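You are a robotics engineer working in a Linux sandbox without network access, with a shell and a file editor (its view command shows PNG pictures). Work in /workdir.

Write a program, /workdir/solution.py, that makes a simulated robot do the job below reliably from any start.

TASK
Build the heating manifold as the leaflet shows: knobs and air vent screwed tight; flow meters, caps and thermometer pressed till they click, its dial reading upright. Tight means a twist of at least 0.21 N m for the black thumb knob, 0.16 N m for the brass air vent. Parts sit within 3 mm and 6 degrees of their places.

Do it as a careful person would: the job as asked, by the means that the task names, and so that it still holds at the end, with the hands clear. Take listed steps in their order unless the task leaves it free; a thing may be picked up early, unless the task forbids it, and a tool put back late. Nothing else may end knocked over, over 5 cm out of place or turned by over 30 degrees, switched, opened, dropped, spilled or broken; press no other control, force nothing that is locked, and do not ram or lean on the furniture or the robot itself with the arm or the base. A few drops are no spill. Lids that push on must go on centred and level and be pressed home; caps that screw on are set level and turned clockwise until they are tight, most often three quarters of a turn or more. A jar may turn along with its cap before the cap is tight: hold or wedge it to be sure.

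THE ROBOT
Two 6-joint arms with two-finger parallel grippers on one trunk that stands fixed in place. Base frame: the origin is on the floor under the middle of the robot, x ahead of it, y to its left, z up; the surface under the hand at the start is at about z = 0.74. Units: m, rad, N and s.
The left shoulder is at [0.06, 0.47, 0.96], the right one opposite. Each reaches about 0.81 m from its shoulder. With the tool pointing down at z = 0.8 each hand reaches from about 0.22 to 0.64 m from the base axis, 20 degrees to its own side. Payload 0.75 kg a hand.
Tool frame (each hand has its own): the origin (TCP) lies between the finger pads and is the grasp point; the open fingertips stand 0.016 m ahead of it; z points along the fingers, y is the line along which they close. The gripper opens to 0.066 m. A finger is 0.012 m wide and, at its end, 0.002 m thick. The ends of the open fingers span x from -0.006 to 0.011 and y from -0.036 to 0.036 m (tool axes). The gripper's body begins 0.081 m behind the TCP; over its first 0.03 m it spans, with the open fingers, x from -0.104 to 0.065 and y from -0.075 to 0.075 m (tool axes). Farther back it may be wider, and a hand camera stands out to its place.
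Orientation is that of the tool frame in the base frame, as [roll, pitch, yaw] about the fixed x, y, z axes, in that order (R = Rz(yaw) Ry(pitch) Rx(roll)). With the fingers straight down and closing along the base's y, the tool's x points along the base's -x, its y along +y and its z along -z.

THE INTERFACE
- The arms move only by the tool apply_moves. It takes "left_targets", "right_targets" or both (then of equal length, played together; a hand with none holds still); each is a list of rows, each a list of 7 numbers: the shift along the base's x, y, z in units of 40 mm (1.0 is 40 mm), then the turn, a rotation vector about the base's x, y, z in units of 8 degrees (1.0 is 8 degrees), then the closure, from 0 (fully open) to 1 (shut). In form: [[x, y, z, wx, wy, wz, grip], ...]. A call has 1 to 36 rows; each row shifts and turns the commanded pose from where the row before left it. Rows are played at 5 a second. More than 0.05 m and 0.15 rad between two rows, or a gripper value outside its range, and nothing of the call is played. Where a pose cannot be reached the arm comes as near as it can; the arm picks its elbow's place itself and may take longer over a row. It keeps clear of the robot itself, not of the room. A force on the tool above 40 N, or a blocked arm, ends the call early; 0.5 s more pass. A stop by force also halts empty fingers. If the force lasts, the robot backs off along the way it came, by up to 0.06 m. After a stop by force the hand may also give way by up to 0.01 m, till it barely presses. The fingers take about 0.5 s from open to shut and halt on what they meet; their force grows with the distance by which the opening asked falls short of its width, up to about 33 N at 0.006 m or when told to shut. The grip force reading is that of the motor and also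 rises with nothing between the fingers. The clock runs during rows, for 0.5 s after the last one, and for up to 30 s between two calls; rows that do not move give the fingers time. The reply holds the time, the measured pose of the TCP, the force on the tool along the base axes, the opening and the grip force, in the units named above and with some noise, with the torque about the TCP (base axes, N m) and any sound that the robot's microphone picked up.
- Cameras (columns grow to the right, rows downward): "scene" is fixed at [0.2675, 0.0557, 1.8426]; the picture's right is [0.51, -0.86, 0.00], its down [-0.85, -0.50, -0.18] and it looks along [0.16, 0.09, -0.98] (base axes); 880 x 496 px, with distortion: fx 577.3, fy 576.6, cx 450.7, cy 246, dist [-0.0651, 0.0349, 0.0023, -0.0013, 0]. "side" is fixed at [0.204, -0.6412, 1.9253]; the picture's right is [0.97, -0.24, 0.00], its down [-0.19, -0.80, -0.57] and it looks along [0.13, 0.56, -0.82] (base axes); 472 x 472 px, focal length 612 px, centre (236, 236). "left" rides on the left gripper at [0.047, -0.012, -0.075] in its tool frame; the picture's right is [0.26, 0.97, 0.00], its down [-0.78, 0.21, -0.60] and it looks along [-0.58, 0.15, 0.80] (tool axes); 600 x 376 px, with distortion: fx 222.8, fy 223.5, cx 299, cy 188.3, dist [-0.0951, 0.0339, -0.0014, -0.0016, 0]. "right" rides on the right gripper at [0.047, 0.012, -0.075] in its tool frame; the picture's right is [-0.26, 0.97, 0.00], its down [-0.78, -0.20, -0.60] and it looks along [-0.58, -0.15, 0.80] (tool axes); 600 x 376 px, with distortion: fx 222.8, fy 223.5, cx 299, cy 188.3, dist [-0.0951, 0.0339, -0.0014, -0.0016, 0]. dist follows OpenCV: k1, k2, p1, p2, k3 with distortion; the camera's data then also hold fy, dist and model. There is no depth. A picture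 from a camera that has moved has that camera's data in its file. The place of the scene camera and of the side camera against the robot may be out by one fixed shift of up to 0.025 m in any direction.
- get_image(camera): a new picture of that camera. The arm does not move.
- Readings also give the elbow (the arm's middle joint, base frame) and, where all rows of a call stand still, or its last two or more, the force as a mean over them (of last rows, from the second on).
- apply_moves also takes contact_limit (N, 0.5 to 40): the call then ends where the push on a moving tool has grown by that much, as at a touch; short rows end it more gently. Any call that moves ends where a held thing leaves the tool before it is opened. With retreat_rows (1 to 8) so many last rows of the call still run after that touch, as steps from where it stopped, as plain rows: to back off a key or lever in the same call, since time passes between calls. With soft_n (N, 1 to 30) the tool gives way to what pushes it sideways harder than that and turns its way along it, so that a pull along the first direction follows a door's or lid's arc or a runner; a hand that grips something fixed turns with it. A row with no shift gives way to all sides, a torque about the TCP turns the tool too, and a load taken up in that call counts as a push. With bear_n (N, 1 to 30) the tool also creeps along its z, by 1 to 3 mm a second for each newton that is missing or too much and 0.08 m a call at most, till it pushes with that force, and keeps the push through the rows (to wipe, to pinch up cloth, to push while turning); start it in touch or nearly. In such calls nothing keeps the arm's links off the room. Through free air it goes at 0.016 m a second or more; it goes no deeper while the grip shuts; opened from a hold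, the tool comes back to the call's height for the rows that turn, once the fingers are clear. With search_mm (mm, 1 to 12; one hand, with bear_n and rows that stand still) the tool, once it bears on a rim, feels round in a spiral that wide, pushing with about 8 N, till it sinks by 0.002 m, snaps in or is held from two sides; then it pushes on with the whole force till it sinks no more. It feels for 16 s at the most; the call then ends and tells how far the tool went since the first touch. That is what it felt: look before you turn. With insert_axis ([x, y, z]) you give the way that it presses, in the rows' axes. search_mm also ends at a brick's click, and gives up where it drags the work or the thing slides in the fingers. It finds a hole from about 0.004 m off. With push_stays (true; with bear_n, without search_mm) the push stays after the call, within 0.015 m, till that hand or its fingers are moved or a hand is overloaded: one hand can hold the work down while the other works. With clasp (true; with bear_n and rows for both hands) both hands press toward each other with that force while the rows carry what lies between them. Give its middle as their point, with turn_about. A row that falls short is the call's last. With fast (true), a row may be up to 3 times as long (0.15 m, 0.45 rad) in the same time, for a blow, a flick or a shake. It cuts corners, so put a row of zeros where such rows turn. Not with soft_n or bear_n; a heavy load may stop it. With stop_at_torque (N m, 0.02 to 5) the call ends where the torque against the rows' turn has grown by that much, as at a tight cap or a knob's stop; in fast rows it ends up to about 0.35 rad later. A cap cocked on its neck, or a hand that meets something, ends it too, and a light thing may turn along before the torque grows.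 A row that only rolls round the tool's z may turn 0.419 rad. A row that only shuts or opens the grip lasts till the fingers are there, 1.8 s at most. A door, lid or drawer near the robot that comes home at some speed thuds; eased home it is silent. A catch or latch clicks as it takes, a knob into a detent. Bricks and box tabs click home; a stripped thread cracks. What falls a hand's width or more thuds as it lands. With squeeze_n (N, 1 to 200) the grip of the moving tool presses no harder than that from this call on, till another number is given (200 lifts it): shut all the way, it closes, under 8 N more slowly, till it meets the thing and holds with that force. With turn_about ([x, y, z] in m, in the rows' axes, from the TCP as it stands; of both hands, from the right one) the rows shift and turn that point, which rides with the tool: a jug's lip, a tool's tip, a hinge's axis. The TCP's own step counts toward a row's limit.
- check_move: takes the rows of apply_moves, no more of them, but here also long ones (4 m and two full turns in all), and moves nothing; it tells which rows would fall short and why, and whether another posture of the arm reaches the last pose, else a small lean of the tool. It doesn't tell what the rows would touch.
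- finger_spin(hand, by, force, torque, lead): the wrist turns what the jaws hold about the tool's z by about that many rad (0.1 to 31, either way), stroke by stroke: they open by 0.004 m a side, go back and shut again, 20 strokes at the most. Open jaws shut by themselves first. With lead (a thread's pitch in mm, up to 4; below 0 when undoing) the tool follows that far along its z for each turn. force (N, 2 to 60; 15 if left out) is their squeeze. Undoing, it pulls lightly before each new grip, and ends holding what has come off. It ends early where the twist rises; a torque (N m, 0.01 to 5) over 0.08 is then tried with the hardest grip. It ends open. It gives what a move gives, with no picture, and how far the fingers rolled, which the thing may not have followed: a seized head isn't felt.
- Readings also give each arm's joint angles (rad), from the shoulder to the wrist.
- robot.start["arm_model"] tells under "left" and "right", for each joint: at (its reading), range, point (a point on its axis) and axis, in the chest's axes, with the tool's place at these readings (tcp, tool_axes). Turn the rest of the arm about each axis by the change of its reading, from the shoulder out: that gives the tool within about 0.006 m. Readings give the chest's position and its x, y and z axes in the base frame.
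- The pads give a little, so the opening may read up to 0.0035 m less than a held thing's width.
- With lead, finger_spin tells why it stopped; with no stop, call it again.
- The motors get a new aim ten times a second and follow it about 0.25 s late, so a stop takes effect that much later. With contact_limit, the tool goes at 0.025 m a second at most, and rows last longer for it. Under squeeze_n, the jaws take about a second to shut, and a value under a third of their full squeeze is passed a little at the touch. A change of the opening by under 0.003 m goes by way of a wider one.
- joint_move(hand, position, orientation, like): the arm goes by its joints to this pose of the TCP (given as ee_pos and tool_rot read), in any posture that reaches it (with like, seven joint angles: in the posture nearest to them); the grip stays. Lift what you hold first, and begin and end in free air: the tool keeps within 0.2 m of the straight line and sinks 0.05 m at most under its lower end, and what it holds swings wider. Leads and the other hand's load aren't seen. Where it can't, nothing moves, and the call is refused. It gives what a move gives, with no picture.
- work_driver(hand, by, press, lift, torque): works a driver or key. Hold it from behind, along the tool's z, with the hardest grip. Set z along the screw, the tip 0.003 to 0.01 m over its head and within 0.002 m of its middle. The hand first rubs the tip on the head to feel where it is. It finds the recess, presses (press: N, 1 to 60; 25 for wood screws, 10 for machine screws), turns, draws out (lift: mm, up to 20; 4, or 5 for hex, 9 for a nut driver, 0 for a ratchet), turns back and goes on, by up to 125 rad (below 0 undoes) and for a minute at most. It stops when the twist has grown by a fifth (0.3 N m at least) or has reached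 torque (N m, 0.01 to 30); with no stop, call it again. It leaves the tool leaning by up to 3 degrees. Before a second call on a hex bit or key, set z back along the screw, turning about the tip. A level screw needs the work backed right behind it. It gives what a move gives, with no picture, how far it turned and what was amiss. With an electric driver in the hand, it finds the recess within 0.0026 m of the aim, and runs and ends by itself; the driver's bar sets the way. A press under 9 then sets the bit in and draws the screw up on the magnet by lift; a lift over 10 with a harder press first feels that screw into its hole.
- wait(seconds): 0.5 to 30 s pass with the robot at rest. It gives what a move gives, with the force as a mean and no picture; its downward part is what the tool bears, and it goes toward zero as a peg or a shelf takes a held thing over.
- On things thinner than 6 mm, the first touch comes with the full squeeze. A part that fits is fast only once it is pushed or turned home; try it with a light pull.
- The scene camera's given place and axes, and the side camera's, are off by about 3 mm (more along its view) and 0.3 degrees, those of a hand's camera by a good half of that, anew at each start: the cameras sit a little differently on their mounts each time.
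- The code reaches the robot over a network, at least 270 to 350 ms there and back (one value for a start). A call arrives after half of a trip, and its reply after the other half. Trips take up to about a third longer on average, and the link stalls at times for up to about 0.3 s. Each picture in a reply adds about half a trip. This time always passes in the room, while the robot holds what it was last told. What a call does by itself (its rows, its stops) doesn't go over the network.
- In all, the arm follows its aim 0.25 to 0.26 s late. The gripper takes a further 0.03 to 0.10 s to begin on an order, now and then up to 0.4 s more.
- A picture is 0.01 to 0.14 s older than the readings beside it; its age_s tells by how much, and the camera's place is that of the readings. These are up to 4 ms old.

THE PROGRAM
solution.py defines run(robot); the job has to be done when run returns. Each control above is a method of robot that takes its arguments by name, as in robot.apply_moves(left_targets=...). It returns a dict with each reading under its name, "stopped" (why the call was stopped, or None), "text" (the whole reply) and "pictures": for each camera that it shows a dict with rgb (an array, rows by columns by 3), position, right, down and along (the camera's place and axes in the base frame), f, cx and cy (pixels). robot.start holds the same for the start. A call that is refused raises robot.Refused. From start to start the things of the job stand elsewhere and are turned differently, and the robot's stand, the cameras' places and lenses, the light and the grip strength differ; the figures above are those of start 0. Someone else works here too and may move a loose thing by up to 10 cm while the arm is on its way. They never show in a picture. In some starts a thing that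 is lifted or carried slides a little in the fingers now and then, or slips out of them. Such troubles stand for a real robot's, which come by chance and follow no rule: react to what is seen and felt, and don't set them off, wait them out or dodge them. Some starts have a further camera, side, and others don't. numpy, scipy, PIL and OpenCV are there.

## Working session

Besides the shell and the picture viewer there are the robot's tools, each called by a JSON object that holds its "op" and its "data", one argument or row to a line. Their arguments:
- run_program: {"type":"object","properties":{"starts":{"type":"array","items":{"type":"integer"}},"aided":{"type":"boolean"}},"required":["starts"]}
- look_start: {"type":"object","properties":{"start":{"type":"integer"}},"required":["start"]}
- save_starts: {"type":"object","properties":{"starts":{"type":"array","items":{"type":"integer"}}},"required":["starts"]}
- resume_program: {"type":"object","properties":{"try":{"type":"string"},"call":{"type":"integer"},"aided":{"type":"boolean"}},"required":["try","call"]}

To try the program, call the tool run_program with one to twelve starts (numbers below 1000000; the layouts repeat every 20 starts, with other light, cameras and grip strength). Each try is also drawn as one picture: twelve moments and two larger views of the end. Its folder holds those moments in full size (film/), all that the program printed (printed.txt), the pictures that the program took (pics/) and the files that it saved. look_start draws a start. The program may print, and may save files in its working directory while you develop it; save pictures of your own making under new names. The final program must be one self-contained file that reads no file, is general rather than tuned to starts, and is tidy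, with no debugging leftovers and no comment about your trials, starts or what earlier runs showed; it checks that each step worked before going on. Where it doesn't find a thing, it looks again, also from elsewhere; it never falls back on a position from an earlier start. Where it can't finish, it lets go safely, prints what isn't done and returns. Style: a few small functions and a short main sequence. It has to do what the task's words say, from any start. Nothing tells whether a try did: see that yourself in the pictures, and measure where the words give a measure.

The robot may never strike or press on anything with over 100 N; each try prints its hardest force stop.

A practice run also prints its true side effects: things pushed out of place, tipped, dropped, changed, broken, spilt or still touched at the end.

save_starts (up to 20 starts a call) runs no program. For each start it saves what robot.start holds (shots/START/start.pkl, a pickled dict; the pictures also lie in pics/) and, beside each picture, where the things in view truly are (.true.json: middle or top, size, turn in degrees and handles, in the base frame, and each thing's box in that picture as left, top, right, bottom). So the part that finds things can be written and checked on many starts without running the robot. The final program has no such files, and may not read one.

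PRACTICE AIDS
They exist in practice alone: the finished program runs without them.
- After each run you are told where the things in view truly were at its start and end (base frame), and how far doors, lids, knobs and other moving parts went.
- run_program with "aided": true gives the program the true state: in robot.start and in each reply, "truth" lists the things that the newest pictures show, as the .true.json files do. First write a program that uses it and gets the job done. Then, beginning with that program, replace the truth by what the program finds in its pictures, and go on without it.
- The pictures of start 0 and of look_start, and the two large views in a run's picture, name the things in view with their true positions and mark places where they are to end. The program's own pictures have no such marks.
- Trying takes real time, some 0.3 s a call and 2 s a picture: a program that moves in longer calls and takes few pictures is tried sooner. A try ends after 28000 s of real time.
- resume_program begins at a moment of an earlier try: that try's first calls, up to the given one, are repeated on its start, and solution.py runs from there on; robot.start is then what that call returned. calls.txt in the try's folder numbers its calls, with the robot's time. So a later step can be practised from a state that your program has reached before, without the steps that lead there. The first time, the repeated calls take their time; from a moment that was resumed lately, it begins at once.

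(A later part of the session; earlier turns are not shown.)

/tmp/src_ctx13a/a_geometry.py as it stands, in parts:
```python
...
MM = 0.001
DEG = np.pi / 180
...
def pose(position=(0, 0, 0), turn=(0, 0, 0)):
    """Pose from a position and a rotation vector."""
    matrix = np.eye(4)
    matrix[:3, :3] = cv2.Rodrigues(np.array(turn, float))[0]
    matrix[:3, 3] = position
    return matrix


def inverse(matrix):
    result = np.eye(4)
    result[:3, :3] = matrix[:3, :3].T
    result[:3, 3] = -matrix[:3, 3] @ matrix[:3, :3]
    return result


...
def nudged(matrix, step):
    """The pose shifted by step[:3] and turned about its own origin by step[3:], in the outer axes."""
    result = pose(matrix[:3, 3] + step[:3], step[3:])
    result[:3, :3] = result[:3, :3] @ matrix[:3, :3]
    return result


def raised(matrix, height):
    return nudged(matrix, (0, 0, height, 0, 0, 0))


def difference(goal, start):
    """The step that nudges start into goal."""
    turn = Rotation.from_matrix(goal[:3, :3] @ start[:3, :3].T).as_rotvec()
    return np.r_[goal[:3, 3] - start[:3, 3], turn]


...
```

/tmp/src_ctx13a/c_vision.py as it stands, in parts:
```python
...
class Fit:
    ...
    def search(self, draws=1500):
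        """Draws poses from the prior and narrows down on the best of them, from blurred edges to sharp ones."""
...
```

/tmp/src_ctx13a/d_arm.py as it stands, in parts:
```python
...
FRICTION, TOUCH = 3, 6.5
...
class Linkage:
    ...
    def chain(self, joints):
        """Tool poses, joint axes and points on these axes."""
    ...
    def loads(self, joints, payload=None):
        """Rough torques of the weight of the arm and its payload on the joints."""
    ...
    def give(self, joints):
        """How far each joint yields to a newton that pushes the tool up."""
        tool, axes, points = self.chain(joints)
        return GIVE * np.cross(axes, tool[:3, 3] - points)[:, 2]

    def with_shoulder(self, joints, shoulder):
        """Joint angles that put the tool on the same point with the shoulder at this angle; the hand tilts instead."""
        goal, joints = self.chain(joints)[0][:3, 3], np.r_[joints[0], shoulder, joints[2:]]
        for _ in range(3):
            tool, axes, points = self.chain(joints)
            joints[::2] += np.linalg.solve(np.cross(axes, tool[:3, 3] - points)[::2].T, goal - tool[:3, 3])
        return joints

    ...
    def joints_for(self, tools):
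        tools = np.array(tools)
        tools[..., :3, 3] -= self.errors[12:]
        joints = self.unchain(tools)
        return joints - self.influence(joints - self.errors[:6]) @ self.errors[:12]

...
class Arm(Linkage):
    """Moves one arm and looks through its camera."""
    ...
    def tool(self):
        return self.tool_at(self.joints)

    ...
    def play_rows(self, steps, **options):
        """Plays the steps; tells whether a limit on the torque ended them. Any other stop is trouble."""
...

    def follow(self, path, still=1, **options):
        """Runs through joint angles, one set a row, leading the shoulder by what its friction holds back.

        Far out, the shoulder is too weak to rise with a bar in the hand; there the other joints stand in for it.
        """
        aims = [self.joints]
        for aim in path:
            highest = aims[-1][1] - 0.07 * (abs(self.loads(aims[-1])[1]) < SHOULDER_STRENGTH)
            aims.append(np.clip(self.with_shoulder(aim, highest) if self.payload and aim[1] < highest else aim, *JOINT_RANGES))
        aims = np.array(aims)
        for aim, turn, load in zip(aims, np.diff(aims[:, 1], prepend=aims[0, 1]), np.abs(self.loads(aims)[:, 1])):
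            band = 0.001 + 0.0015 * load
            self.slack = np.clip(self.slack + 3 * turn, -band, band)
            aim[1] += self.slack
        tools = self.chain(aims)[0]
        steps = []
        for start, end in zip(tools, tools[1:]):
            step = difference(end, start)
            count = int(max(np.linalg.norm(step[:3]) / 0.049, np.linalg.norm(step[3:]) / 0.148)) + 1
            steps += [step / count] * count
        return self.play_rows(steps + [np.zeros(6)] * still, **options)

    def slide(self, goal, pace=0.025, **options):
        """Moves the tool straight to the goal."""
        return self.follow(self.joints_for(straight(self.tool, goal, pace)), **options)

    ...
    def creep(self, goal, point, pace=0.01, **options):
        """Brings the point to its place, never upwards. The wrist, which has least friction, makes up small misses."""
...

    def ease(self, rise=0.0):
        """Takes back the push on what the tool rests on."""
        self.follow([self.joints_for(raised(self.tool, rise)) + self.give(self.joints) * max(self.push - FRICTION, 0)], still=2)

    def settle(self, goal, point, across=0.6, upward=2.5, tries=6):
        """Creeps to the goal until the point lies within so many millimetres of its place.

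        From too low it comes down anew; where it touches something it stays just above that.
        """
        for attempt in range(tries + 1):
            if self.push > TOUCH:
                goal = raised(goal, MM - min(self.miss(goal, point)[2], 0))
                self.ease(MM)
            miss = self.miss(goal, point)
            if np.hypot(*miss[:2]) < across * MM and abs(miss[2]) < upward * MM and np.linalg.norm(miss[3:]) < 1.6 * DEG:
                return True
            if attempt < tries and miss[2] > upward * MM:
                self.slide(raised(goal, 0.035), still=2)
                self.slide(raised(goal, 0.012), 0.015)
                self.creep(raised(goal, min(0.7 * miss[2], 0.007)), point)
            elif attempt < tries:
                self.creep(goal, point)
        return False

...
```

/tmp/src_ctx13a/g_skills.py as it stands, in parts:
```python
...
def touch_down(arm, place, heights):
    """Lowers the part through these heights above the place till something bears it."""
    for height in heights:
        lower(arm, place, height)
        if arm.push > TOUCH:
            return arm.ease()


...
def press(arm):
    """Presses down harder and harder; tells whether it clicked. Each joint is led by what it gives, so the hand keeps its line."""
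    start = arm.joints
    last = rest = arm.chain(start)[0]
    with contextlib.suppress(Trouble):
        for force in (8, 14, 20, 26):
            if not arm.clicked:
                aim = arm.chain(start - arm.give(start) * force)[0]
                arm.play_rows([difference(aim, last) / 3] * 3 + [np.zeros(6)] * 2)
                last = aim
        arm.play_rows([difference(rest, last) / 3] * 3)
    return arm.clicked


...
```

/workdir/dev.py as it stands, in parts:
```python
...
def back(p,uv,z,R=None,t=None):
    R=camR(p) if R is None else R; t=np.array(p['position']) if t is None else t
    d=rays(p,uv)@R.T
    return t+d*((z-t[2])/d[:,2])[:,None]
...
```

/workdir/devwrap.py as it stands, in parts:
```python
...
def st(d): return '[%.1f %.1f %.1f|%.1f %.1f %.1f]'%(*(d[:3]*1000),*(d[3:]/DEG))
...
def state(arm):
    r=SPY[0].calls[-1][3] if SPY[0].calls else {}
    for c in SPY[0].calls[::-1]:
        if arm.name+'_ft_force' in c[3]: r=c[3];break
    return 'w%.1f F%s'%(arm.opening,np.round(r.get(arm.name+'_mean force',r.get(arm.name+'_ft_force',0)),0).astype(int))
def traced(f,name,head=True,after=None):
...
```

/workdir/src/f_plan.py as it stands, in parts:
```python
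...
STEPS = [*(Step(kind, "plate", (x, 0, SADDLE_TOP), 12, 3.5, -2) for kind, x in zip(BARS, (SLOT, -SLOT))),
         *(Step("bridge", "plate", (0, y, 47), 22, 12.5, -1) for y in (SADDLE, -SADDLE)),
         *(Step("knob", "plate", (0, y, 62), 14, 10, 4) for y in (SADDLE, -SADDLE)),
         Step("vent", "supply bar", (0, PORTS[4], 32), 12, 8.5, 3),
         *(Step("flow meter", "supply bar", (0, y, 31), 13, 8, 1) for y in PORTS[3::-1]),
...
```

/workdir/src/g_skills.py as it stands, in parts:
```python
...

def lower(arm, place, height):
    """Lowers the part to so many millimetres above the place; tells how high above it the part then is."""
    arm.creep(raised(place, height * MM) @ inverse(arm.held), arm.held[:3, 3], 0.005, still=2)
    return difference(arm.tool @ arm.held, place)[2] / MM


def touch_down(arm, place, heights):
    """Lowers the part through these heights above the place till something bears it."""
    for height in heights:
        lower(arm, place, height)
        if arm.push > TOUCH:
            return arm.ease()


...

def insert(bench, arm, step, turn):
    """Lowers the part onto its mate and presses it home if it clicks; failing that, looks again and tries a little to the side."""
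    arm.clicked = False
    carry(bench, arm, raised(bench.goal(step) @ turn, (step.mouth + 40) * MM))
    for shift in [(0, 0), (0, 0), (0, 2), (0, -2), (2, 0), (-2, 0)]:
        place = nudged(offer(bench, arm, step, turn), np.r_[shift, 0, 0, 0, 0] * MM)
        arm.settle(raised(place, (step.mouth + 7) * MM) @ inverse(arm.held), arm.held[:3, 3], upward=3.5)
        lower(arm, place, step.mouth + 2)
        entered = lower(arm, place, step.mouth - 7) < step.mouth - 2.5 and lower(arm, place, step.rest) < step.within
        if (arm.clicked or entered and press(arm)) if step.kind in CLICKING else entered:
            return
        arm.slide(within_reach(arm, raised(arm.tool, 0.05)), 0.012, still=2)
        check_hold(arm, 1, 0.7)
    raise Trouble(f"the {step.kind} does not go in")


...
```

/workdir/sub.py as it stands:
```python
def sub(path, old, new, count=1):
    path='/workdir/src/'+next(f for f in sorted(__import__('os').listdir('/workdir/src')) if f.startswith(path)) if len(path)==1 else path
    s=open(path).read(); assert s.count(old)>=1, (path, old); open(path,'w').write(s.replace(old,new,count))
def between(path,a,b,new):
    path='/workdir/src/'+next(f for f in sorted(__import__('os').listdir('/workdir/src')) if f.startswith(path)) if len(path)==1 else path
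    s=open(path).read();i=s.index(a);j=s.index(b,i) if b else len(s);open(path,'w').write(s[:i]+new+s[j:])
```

```bash
cd /workdir && cat ins2.py | head -30; python3 ins2.py "supply bar" "return bar" knob "flow meter" cap thermometer 2>&1 | cut -c1-220 | tail -40; cat devwrap.py
```

```text
import glob,re,collections,sys
rows=[]
for f in sorted(glob.glob('/workdir/runs/029_*/log.txt')+glob.glob('/workdir/runs/030_*/log.txt')):
    cur=None
    for l in open(f):
        m=re.match(r'\s*(\d+)\s+\d+\s+insert ([LR]) ([a-z ]+)@\(([^)]*)\)',l)
        if m: cur=dict(run=f.split('/')[-2][-7:].replace('tart',''),n=int(m[1]),arm=m[2],kind=m[3],seat=m[4],att=[],end=None);rows.append(cur);continue
        if cur is None or cur['end']: continue
        if ' offer ' in l: cur['att'].append([]);sett=False
        m=re.search(r'settle .*\|\s*(-?[\d.]+) (-?[\d.]+) y.*-> (\w+)',l)
        if m and cur['att']: sett=True;cur['att'][-1].append('T' if m[3]=='True' else 'F');cur['tilt']=(float(m[1])**2+float(m[2])**2)**.5
        m=re.search(r' lower .*\) (-?[\d.]+) -> (-?[\d.e-]+) \[(\S+) (\S+) .*F\[\s*(\S+)\s+(\S+)\s+(\S+)\]',l)
        if m and cur['att'] and sett: cur['att'][-1].append('%s:%.1f(%s,%s)f%s'%(m[1],float(m[2]),m[3],m[4],m[7]))
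        if ' press ' in l and cur['att']: cur['att'][-1].append('P'+('+' if 'True' in l else '-'))
        if 'let_go' in l: cur['end']='ok'
        if 'TROUBLE' in l: cur['end']='trouble'
for r in rows:
    if len(r['att'])>1 and r['kind'] in sys.argv[1:]:
        print(r['run'],r['n'],r['arm'],r['kind'],r['seat'],'tilt %.0f'%r.get('tilt',0),r['end'])
        for a in r['att']: print('     ',' '.join(a))
      T 14:15.6(0.0,0.6)f-3 5:11.1(1.1,-2.2)f2
      F 14:16.7(-1.6,1.6)f-4 5:4.4(-1.4,0.1)f-4 -2:0.3(-0.6,-0.5)f3
221 142 L return bar -37, 0, 24 tilt 9 ok
      T 14:14.2(0.1,-1.1)f-2 5:8.9(0.1,0.3)f4 -2:3.8(2.0,0.5)f13
      F 14:9.4(-3.0,2.5)f-5 5:4.7(-1.1,1.2)f-5 -2:-0.3(-0.4,1.5)f1
221 274 L knob 0, 122, 62 tilt 1 ok
      F 16:16.6(-0.3,0.5)f1 7:12.7(-0.1,-0.7)f9
      T 16:15.9(-0.8,0.3)f3 7:7.0(-0.8,-0.7)f5 4:6.9(-0.6,-0.7)f10
221 799 L flow meter 0, 84, 31 tilt 10 ok
      F 15:13.3(-0.4,0.6)f2 6:11.7(0.7,-1.1)f7
      T 15:16.6(0.7,0.0)f2 6:13.5(4.2,-2.8)f12
      T 15:17.1(1.4,-0.6)f2 6:12.2(0.3,-2.8)f8
      T 15:16.3(-0.5,-0.1)f3 6:4.9(0.5,1.1)f3 1:2.0(0.2,1.0)f5 P+
221 1103 L thermometer 0, -84, 31 tilt 43 ok
      T 15:15.5(-0.6,0.6)f3 6:13.0(0.1,-1.0)f9
      F 15:16.0(0.5,1.1)f2 6:13.0(0.9,-3.6)f8
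      T 15:14.0(-2.2,1.2)f3 6:10.6(-0.6,-3.3)f5
      T 15:15.2(-0.2,0.0)f3 6:13.7(-0.1,-1.6)f9
      T 15:16.1(-0.4,-0.1)f3 6:8.9(-2.7,-3.2)f8 1:5.7(-2.7,-3.0)f9 P+
225 1045 R thermometer 0, -84, 31 tilt 20 ok
      F 15:14.6(-0.2,-2.3)f2 6:11.1(1.8,2.7)f8
      T 15:16.3(0.1,0.4)f3 6:8.2(-0.3,-0.2)f6 1:4.7(0.2,1.2)f10 P+
227 46 L supply bar 37, 0, 24 tilt 22 ok
      F 14:15.0(-1.2,0.3)f-3 5:10.9(2.0,-1.4)f6
      F 14:14.7(-1.3,-0.1)f-3 5:12.0(0.8,-0.4)f0
      F 14:16.3(-0.3,2.2)f-4 5:6.1(1.3,-1.6)f-3 -2:1.6(0.1,-0.8)f-4
228 294 L knob 0, 122, 62 tilt 1 ok
      T 16:16.9(0.1,0.3)f3 7:13.5(0.8,-1.0)f13
      T 16:18.1(1.0,-0.0)f2 7:8.3(-0.4,-0.0)f4 4:6.7(-0.2,-0.4)f9
228 761 L flow meter 0, 0, 31 tilt 25 ok
      T 15:17.1(0.1,0.2)f2 6:11.1(1.8,-1.3)f9
      T 15:19.3(-0.4,-0.9)f3 6:4.1(0.2,0.3)f4 1:1.9(0.1,0.2)f4 P+
233 118 L supply bar 37, 0, 24 tilt 25 ok
      F 14:15.5(1.3,-0.5)f-2 5:9.3(-0.1,-1.8)f1 -2:5.2(-0.3,-1.0)f7
      T 14:12.1(-1.1,1.4)f-2 5:5.9(-0.3,-0.5)f-1 -2:1.2(0.2,-1.0)f0
233 155 L return bar -37, 0, 24 tilt 17 ok
      F 14:16.6(-1.3,1.3)f-3 5:10.5(1.3,-1.8)f3
      F 14:18.4(2.3,-1.0)f-4 5:12.3(2.2,-0.7)f0
      F 14:15.8(-1.3,-0.9)f-4 5:7.0(0.5,1.7)f1 -2:6.6(1.4,0.5)f7
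      F 14:15.3(-1.9,1.9)f-4 5:4.0(-0.7,2.1)f-4 -2:0.5(-0.3,1.1)f1


# ======================= development wrapper (not part of the final program)
import pickle,time,traceback,ctypes,resource,os
cv2.setNumThreads(1)
    for _f in ('openblas_set_num_threads','openblas_set_num_threads64_','scipy_openblas_set_num_threads64_','scipy_openblas_set_num_threads'):
        if hasattr(ctypes.CDLL(_l),_f): getattr(ctypes.CDLL(_l),_f)(1)
_txt=open('log.txt','w');EVENTS=[];_depth=[0];QUIET=[0]
class Spy:
    def __init__(s,robot):
        s._r=robot;s.start=robot.start;s.Refused=robot.Refused;s.n=0;s.clock=0;s.calls=[];s.truths=[]
        for c,p in s.start['pictures'].items(): p['no']=(0,c)
    def __getattr__(s,name):
        f=getattr(s._r,name)
        def call(**kw):
            try: r=f(**kw)
            except s.Refused as e: say('REFUSED',name,e);raise
            s.n+=1;s.clock=r.get('clock',s.clock)
            for c,p in r.get('pictures',{}).items(): p['no']=(s.n,c)
            s.calls.append((s.n,name,kw,{k:v for k,v in r.items() if k not in('pictures',)}))
            if name!='get_image':
                extra=[l[:150] for l in r['text'].split('\n') if not l.startswith(('stopped','left_','right_','clock','chest','left joints','right joints')) and 'so far' not in l]
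                if extra or r['stopped']: say('  !!',name,r['stopped'],'|',' | '.join(extra))
            return r
        return call
SPY=[None]
def say(*a):
    s=SPY[0];_txt.write('%4d %5.0f '%((s.n,s.clock) if s else (0,0))+'  '*_depth[0]+' '.join(map(str,a))+'\n');_txt.flush()
def mm(T):
    z=T[:3,2];return '(%.1f %.1f %.1f|%.1f %.1f y%.1f)'%(*(T[:3,3]*1000),np.degrees(np.arcsin(z[0])),np.degrees(np.arcsin(z[1])),yaw_of(T)/DEG)
def st(d): return '[%.1f %.1f %.1f|%.1f %.1f %.1f]'%(*(d[:3]*1000),*(d[3:]/DEG))
def show(x):
    if isinstance(x,np.ndarray) and x.shape==(4,4): return mm(x)
    if isinstance(x,Thing): return x.kind+mm(x.place)
    if isinstance(x,Arm): return x.name[0].upper()
    if isinstance(x,Move): return 'Move(%.1f %s %s tilt%.0f w%s %s)'%(x.cost,show(x.thing),show(x.arm),np.degrees(np.arccos(np.clip(-(x.thing.place@x.grip)[2,2],-1,1))) if x.grip is not None else 0,x.width,'own' if x.direct else 'aside')
    if isinstance(x,Step): return '%s@%s'%(x.kind,x.seat)
    if isinstance(x,float): return '%.4g'%x
    if isinstance(x,(int,str,bool,np.bool_,np.integer)) or x is None: return str(x)
    if isinstance(x,tuple) and len(x)<6: return ','.join(show(y) for y in x)
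    return ''
def state(arm):
    r=SPY[0].calls[-1][3] if SPY[0].calls else {}
    for c in SPY[0].calls[::-1]:
        if arm.name+'_ft_force' in c[3]: r=c[3];break
    return 'w%.1f F%s'%(arm.opening,np.round(r.get(arm.name+'_mean force',r.get(arm.name+'_ft_force',0)),0).astype(int))
def traced(f,name,head=True,after=None):
    def g(*a,**k):
        line=name+' '+' '.join(filter(None,map(show,a)))
        if head: say(line)
        _depth[0]+=1;t=time.process_time()
        try: r=f(*a,**k)
        except Trouble as e:
            _depth[0]-=1
            if not hasattr(e,'said'): e.said=1;say('TROUBLE in',name,':',e)
            raise
        except BaseException: _depth[0]-=1;raise
        _depth[0]-=1;t=time.process_time()-t
        tail=(show(r) if r is not None else '')+(' '+after(*a) if after else '')+(' cpu%.0f'%t if t>3 else '')
        if not head: say(line,'->',tail)
        elif tail: say('  ->',tail)
        return r
    return g
_Fit=Fit
class Fit(_Fit):
    def __init__(s,view,model,guess,prior):
        super().__init__(view,model,guess,prior)
        if QUIET[0]: return
        kind=next((k for k,m in MODELS.items() if m is model),None)
        if kind is None and len(model.solids)==10: return
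        if kind is None: ASSEMBLIES.setdefault(len(model.solids),model.solids)
        EVENTS.append(dict(n=SPY[0].n,no=view.picture.get('no'),camera=view.camera,kind=kind or len(model.solids),guess=guess,prior=prior,place=s.place,score=s.score,share=s.share,
                           occ=[(next((k for k,m in MODELS.items() if m is mo),None) or ('f',round(2000*np.abs(mo.corners[:,1]).min())),pl) for mo,pl in view.occluders]))
        say('fit#%d'%(len(EVENTS)-1),kind or 'assembly','%.2f/%.2f'%(s.score,s.share),st(difference(s.place,guess)))
ASSEMBLIES={};SURVEYS=[]
_find=find
def find(views,wanted,known,foreign,hints=()):
    QUIET[0]=1;t=time.process_time();before=[(h.kind,h.place.copy()) for h in hints]
    try: found=_find(views,wanted,known,foreign,hints)
    finally: QUIET[0]=0
    SURVEYS.append(dict(n=SPY[0].n,views=[(v.picture['no'],v.camera,[(next((k for k,m in MODELS.items() if m is mo),'f'),pl) for mo,pl in v.occluders]) for v in views],wanted=wanted,
                        known=[(k.kind,k.place,k.base and k.base.kind) for k in known],foreign=foreign,hints=before,found=[(f.kind,f.place,f.score) for f in found],scenery=BENCHES[0].scenery,errors=[a.errors for a in BENCHES[0].arms]))
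    say('found %d of %d, cpu %.0f'%(len(found),len(wanted),time.process_time()-t))
    for f in found:
        if not any(k==f.kind and np.linalg.norm(p[:3,3]-f.place[:3,3])<0.005 for k,p in before): say('   ',show(f),'%.2f'%f.score)
    return found
BENCHES=[]
_binit=Bench.__init__
def _init(s,robot): BENCHES.append(s);_binit(s,robot)
Bench.__init__=_init
for _n in 'do_step pick set_down mount insert offer screw check_seat free_hands approach'.split(): globals()[_n]=traced(globals()[_n],_n)
next_move=traced(next_move,'next_move',False);best_stroke=(lambda f:lambda *a:(lambda r:(say('stroke',show(tuple(r))),r)[1])(f(*a)))(best_stroke)
travel=traced(travel,'travel',False,lambda arm,goal,*a:st(difference(goal,arm.tool)))
lower=traced(lower,'lower',False,lambda arm,place,h:st(difference(arm.tool@arm.held,place))+state(arm))
shut=traced(shut,'shut',False,lambda arm,*a:state(arm));let_go=traced(let_go,'let_go',False);press=traced(press,'press',False,lambda arm:state(arm)+' clicked %s'%arm.clicked)
swivel=traced(swivel,'swivel',False,lambda arm,*a:mm(arm.tool)+state(arm))
Arm.settle=traced(Arm.settle,'settle',False,lambda arm,goal,point,*a:st(arm.miss(goal,point)))
Bench.survey=traced(Bench.survey,'survey');Router.drop_off=traced(Router.drop_off,'drop_off',False)
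_run=run
def run(robot):
    SPY[0]=robot=Spy(robot);t=time.time()
    try: MAIN(robot)
    except Exception: traceback.print_exc(file=_txt);print(traceback.format_exc()[-600:])
    finally:
        _txt.flush();print('calls',robot.n,'clock %.0f'%robot.clock,'real %.0f cpu %.0f rss %.0f'%(time.time()-t,time.process_time(),resource.getrusage(0).ru_maxrss/1024))
        pickle.dump(dict(events=EVENTS,assemblies=ASSEMBLIES,surveys=SURVEYS,calls=robot.calls,start={k:v for k,v in robot.start.items() if k!='pictures'}),open('log.pkl','wb'))
MAIN=_run
TRIES_PER_STEP=5
```

```bash
cd /workdir && python3 - <<'EOF'
exec(open('sub.py').read())
sub('d','''    def follow(self, path, still=1, **options):
''','''    def steer(self, path, still=2, **options):
        """Aims the joints at these angles, one set a row, counted from their readings."""
        tools, steps = self.chain(np.array([self.joints, *path]))[0], []
        for start, end in zip(tools, tools[1:]):
            step = difference(end, start)
            count = int(max(np.linalg.norm(step[:3]) / 0.049, np.linalg.norm(step[3:]) / 0.148)) + 1
            steps += [step / count] * count
        return self.play_rows(steps + [np.zeros(6)] * still, **options)

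    def follow(self, path, still=1, **options):
''')
sub('d','''        """Runs through joint angles, one set a row, leading the shoulder by what its friction holds back.
''','''        """Steers through joint angles, leading the shoulder by what its friction holds back.
''')
between('d','''        aims = np.array(aims)
''','''    def slide(''','''        aims, slack = np.array(aims), self.slack
        for aim, turn, load in zip(aims[1:], np.diff(aims[:, 1]), np.abs(self.loads(aims[1:])[:, 1])):
            band = 0.001 + 0.0015 * load
            self.slack = np.clip(self.slack + 3 * turn, -band, band)
            aim[1] += self.slack - slack
        return self.steer(aims[1:], still, **options)

''')
between('d','''    def ease(self, rise=0.0):''','''    def settle(''','''    def relief(self, push=0.0):
        """The turn of the joints that takes back all but so many newtons of the push on what the tool rests on."""
        return self.give(self.joints) * (self.push - FRICTION - push)

    def wriggle(self, radius):
        """Leads the hand round a circle under a light push. The shoulder, which has most friction, takes no part."""
        rows, relief = np.arange(1, 15), self.relief(3.5 - self.payload)
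        spots = radius * np.interp(rows, (0, 2, 12, 14), (0, 1, 1, 0)) * np.exp(1j * rows * 45 * DEG)
        aims = self.joints_for([pose((spot.real, spot.imag, 0)) @ self.tool for spot in spots])
        self.steer([self.with_shoulder(aim, self.joints[1]) + relief for aim in aims])

''')
sub('d','''                self.ease(MM)
''','''                self.follow([self.joints_for(raised(self.tool, MM)) + self.relief()], still=2)
''')
sub('g','''            return arm.ease()
''','''            return arm.steer([arm.joints + arm.relief()])
''')
between('g','''def lower(arm, place, height):''','''def touch_down(''','''def height_over(arm, place):
    """How many millimetres the held part is above the place."""
    return difference(arm.tool @ arm.held, place)[2] / MM


def lower(arm, place, height):
    """Lowers the part to so many millimetres above the place."""
    arm.creep(raised(place, height * MM) @ inverse(arm.held), arm.held[:3, 3], 0.005, still=2)


''')
sub('g','''def insert(bench, arm, step, turn):''','''def feed(arm, place, step):
    """Lowers the part into its mate, wriggling it where it catches; tells whether it went in."""
    lower(arm, place, step.mouth + 2)
    for height, enough in ((step.mouth - 7, step.mouth - 2.5), (step.rest, step.within)):
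        lower(arm, place, height)
        for radius in (2.5, 4.5):
            if height_over(arm, place) > enough and not arm.clicked:
                arm.wriggle(radius * MM)
                place = nudged(place, difference(arm.tool @ arm.held, place) * (1, 1, 0, 0, 0, 0))
        if height_over(arm, place) > enough:
            return False
    return True


def insert(bench, arm, step, turn):''')
sub('g','''        lower(arm, place, step.mouth + 2)
        entered = lower(arm, place, step.mouth - 7) < step.mouth - 2.5 and lower(arm, place, step.rest) < step.within
''','''        entered = feed(arm, place, step)
''')
sub('f','(0, y, 47), 22, 12.5, -1)','(0, y, 47), 22, 3.5, -1)')
sub('f','32), 12, 8.5, 3)','32), 12, 7, 3)')
s=open('devwrap.py').read()
s=s.replace("shut=traced(shut","Arm.wriggle=traced(Arm.wriggle,'wriggle',False,lambda arm,r:st(difference(arm.tool@arm.held,FEED[0]))+state(arm));FEED=[0];_feed=traced(feed,'feed',False)\ndef feed(arm,place,step): FEED[0]=place;return _feed(arm,place,step)\nshut=traced(shut",1)
open('devwrap.py','w').write(s)
EOF
sh mk.sh dev; grep -n "ease\b\|ease(" src/*.py; sed -n '/def steer/,/def slide/p' src/d_arm.py; cat ins2.py | wc -l; python3 - <<'EOF'
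import glob,re
for kind in ('bridge',):
  for f in sorted(glob.glob('/workdir/runs/029_*/log.txt')+glob.glob('/workdir/runs/030_*/log.txt')):
    cur=None
    for l in open(f):
        m=re.match(r'\s*(\d+)\s+\d+\s+insert ([LR]) ([a-z ]+)@',l)
        if m: cur=m[3]
        m=re.search(r' lower .*\) -1 -> (-?[\d.e-]+) .*F\[\s*(\S+)\s+(\S+)\s+(\S+)\]',l)
        if m and cur==kind: print('%.1f/%s'%(float(m[1]),m[4]),end=' ')
EOF
```

```text
    def steer(self, path, still=2, **options):
        """Aims the joints at these angles, one set a row, counted from their readings."""
        tools, steps = self.chain(np.array([self.joints, *path]))[0], []
        for start, end in zip(tools, tools[1:]):
            step = difference(end, start)
            count = int(max(np.linalg.norm(step[:3]) / 0.049, np.linalg.norm(step[3:]) / 0.148)) + 1
            steps += [step / count] * count
        return self.play_rows(steps + [np.zeros(6)] * still, **options)

    def follow(self, path, still=1, **options):
        """Steers through joint angles, leading the shoulder by what its friction holds back.

        Far out, the shoulder is too weak to rise with a bar in the hand; there the other joints stand in for it.
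        """
        aims = [self.joints]
        for aim in path:
            highest = aims[-1][1] - 0.07 * (abs(self.loads(aims[-1])[1]) < SHOULDER_STRENGTH)
            aims.append(np.clip(self.with_shoulder(aim, highest) if self.payload and aim[1] < highest else aim, *JOINT_RANGES))
        aims, slack = np.array(aims), self.slack
        for aim, turn, load in zip(aims[1:], np.diff(aims[:, 1]), np.abs(self.loads(aims[1:])[:, 1])):
            band = 0.001 + 0.0015 * load
            self.slack = np.clip(self.slack + 3 * turn, -band, band)
            aim[1] += self.slack - slack
        return self.steer(aims[1:], still, **options)

    def slide(self, goal, pace=0.025, **options):
20
1.2/5 1.1/8 1.1/5 1.3/3 -0.4/6 5.0/10 1.8/11 5.1/11 0.3/7 0.1/3 6.1/9 1.2/7 -0.3/5 -0.0/3 1.1/3 -0.3/4 5.3/11 4.3/11 1.7/7 0.3/5 0.1/3 -0.2/4 0.9/4 0.2/4 -3.1/5 3.4/10 1.9/8 0.6/6 0.3/4 3.5/10 0.8/5 0.6/6 5.6/12 -0.4/3 1.0/5 -0.4/6 5.3/7 4.9/11 -0.1/4 
```

```bash
cd /workdir && python3 - <<'EOF'
exec(open('sub.py').read())
sub('d','''        """Aims the joints at these angles, one set a row, counted from their readings."""
        tools, steps = self.chain(np.array([self.joints, *path]))[0], []
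''','''        """Shifts the arm's aim by the steps from each set of joint angles to the next."""
        tools, steps = self.chain(np.array(path))[0], []
''')
between('d','''        aims, slack = np.array(aims), self.slack
''','''    def slide(''','''        aims = np.array(aims)
        for aim, turn, load in zip(aims, np.diff(aims[:, 1], prepend=aims[0, 1]), np.abs(self.loads(aims)[:, 1])):
            band = 0.001 + 0.0015 * load
            self.slack = np.clip(self.slack + 3 * turn, -band, band)
            aim[1] += self.slack
        return self.steer(aims, still, **options)

''')
sub('d','''        self.steer([self.with_shoulder(aim, self.joints[1]) + relief for aim in aims])''','''        self.steer([self.joints] + [self.with_shoulder(aim, self.joints[1]) + relief for aim in aims])''')
sub('g','arm.steer([arm.joints + arm.relief()])','arm.steer([arm.joints, arm.joints + arm.relief()])')
between('g','''    start = arm.joints
    last = rest''','''    return arm.clicked
''','''    start = last = arm.joints
    with contextlib.suppress(Trouble):
        for force in (8, 14, 20, 26):
            if not arm.clicked:
                aim = start - arm.give(start) * force
                arm.steer(np.linspace(last, aim, 4))
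                last = aim
        arm.steer(np.linspace(last, start, 4), still=0)
''')
sub('f','22, 3.5, -1)','22, 2.7, -1)')
EOF
sh mk.sh dev; sed -n '/^def height_over/,/^def lay_flat/p;/^def press/,/^def swivel/p' src/g_skills.py; ./ll 031 1107 385 450 190 | cut -c1-190 | grep -v "travel\|assembly" | tail -50
```

```text
def height_over(arm, place):
    """How many millimetres the held part is above the place."""
    return difference(arm.tool @ arm.held, place)[2] / MM


def lower(arm, place, height):
    """Lowers the part to so many millimetres above the place."""
    arm.creep(raised(place, height * MM) @ inverse(arm.held), arm.held[:3, 3], 0.005, still=2)


def touch_down(arm, place, heights):
    """Lowers the part through these heights above the place till something bears it."""
    for height in heights:
        lower(arm, place, height)
        if arm.push > TOUCH:
            return arm.steer([arm.joints, arm.joints + arm.relief()])


def lay_flat(arm, thing):
def press(arm):
    """Presses down harder and harder; tells whether it clicked. Each joint is led by what it gives, so the hand keeps its line."""
    start = last = arm.joints
    with contextlib.suppress(Trouble):
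        for force in (8, 14, 20, 26):
            if not arm.clicked:
                aim = start - arm.give(start) * force
                arm.steer(np.linspace(last, aim, 4))
                last = aim
        arm.steer(np.linspace(last, start, 4), still=0)
    return arm.clicked


def feed(arm, place, step):
    """Lowers the part into its mate, wriggling it where it catches; tells whether it went in."""
    lower(arm, place, step.mouth + 2)
    for height, enough in ((step.mouth - 7, step.mouth - 2.5), (step.rest, step.within)):
        lower(arm, place, height)
        for radius in (2.5, 4.5):
            if height_over(arm, place) > enough and not arm.clicked:
                arm.wriggle(radius * MM)
                place = nudged(place, difference(arm.tool @ arm.held, place) * (1, 1, 0, 0, 0, 0))
        if height_over(arm, place) > enough:
            return False
    return True


def insert(bench, arm, step, turn):
    """Lowers the part onto its mate and presses it home if it clicks; failing that, looks again and tries a little to the side."""
    arm.clicked = False
    carry(bench, arm, raised(bench.goal(step) @ turn, (step.mouth + 40) * MM))
    for shift in [(0, 0), (0, 0), (0, 2), (0, -2), (2, 0), (-2, 0)]:
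        place = nudged(offer(bench, arm, step, turn), np.r_[shift, 0, 0, 0, 0] * MM)
        arm.settle(raised(place, (step.mouth + 7) * MM) @ inverse(arm.held), arm.held[:3, 3], upward=3.5)
        entered = feed(arm, place, step)
        if (arm.clicked or entered and press(arm)) if step.kind in CLICKING else entered:
            return
        arm.slide(within_reach(arm, raised(arm.tool, 0.05)), 0.012, still=2)
        check_hold(arm, 1, 0.7)
    raise Trouble(f"the {step.kind} does not go in")


def swivel(arm, angle, rise=0.0, **options):
388 let_go L 53 -> 
389 fit#246 knob 0.62/1.00 [0.2 -0.2 1.4|0 0 0]
389 next_move 6 -> Move(14 vent(448.1 213.7 754.9|-76.5 -13.4 y13.6) L tilt10 w10 aside) cpu4
389 pick Move(14 vent(448.1 213.7 754.9|-76.5 -13.4 y13.6) L tilt10 w10 aside)
389 approach L vent(448.1 213.7 754.9|-76.5 -13.4 y13.6) (-11.8 2.1 9.5|80 -10 y-10) 20
391 fit#247 vent 0.55/0.87 [-4 2.4 -3.7|-0.7 2.8 -0.3]
394 fit#248 vent 0.51/0.84 [1.9 0.7 1.1|-0.4 1.8 0.5]
404 settle L (438.1 212.7 764.7|-5.7 8.9 y13.6) -> True [-0.2 -0.4 -17.7|0.1 -0.3 0]
404 -> (446.1 216.8 752.3|-75.9 -13.6 y-166.7)
405 TROUBLE in shut : the fingers missed the vent
405 FAILED the fingers missed the vent
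405 free_hands 
407 let_go L 10.5 -> 
408 survey 3
443 found 17 of 17, cpu 50
443 -> cpu53
443 next_move 14 -> Move(0 insert(549.1 364.6 740|0 -0.1 y0) L tilt0 w18 own)
443 pick Move(0 insert(549.1 364.6 740|0 -0.1 y0) L tilt0 w18 own)
443 approach L insert(549.1 364.6 740|0 -0.1 y0) (3.4 -0.6 33 y170) 42
446 fit#265 insert 0.06/1.00 [-6.8 0.4 -0.4|0 0 0]
446 TROUBLE in approach : the insert is not where it was
446 FAILED the insert is not where it was
446 free_hands 
448 survey 3
```

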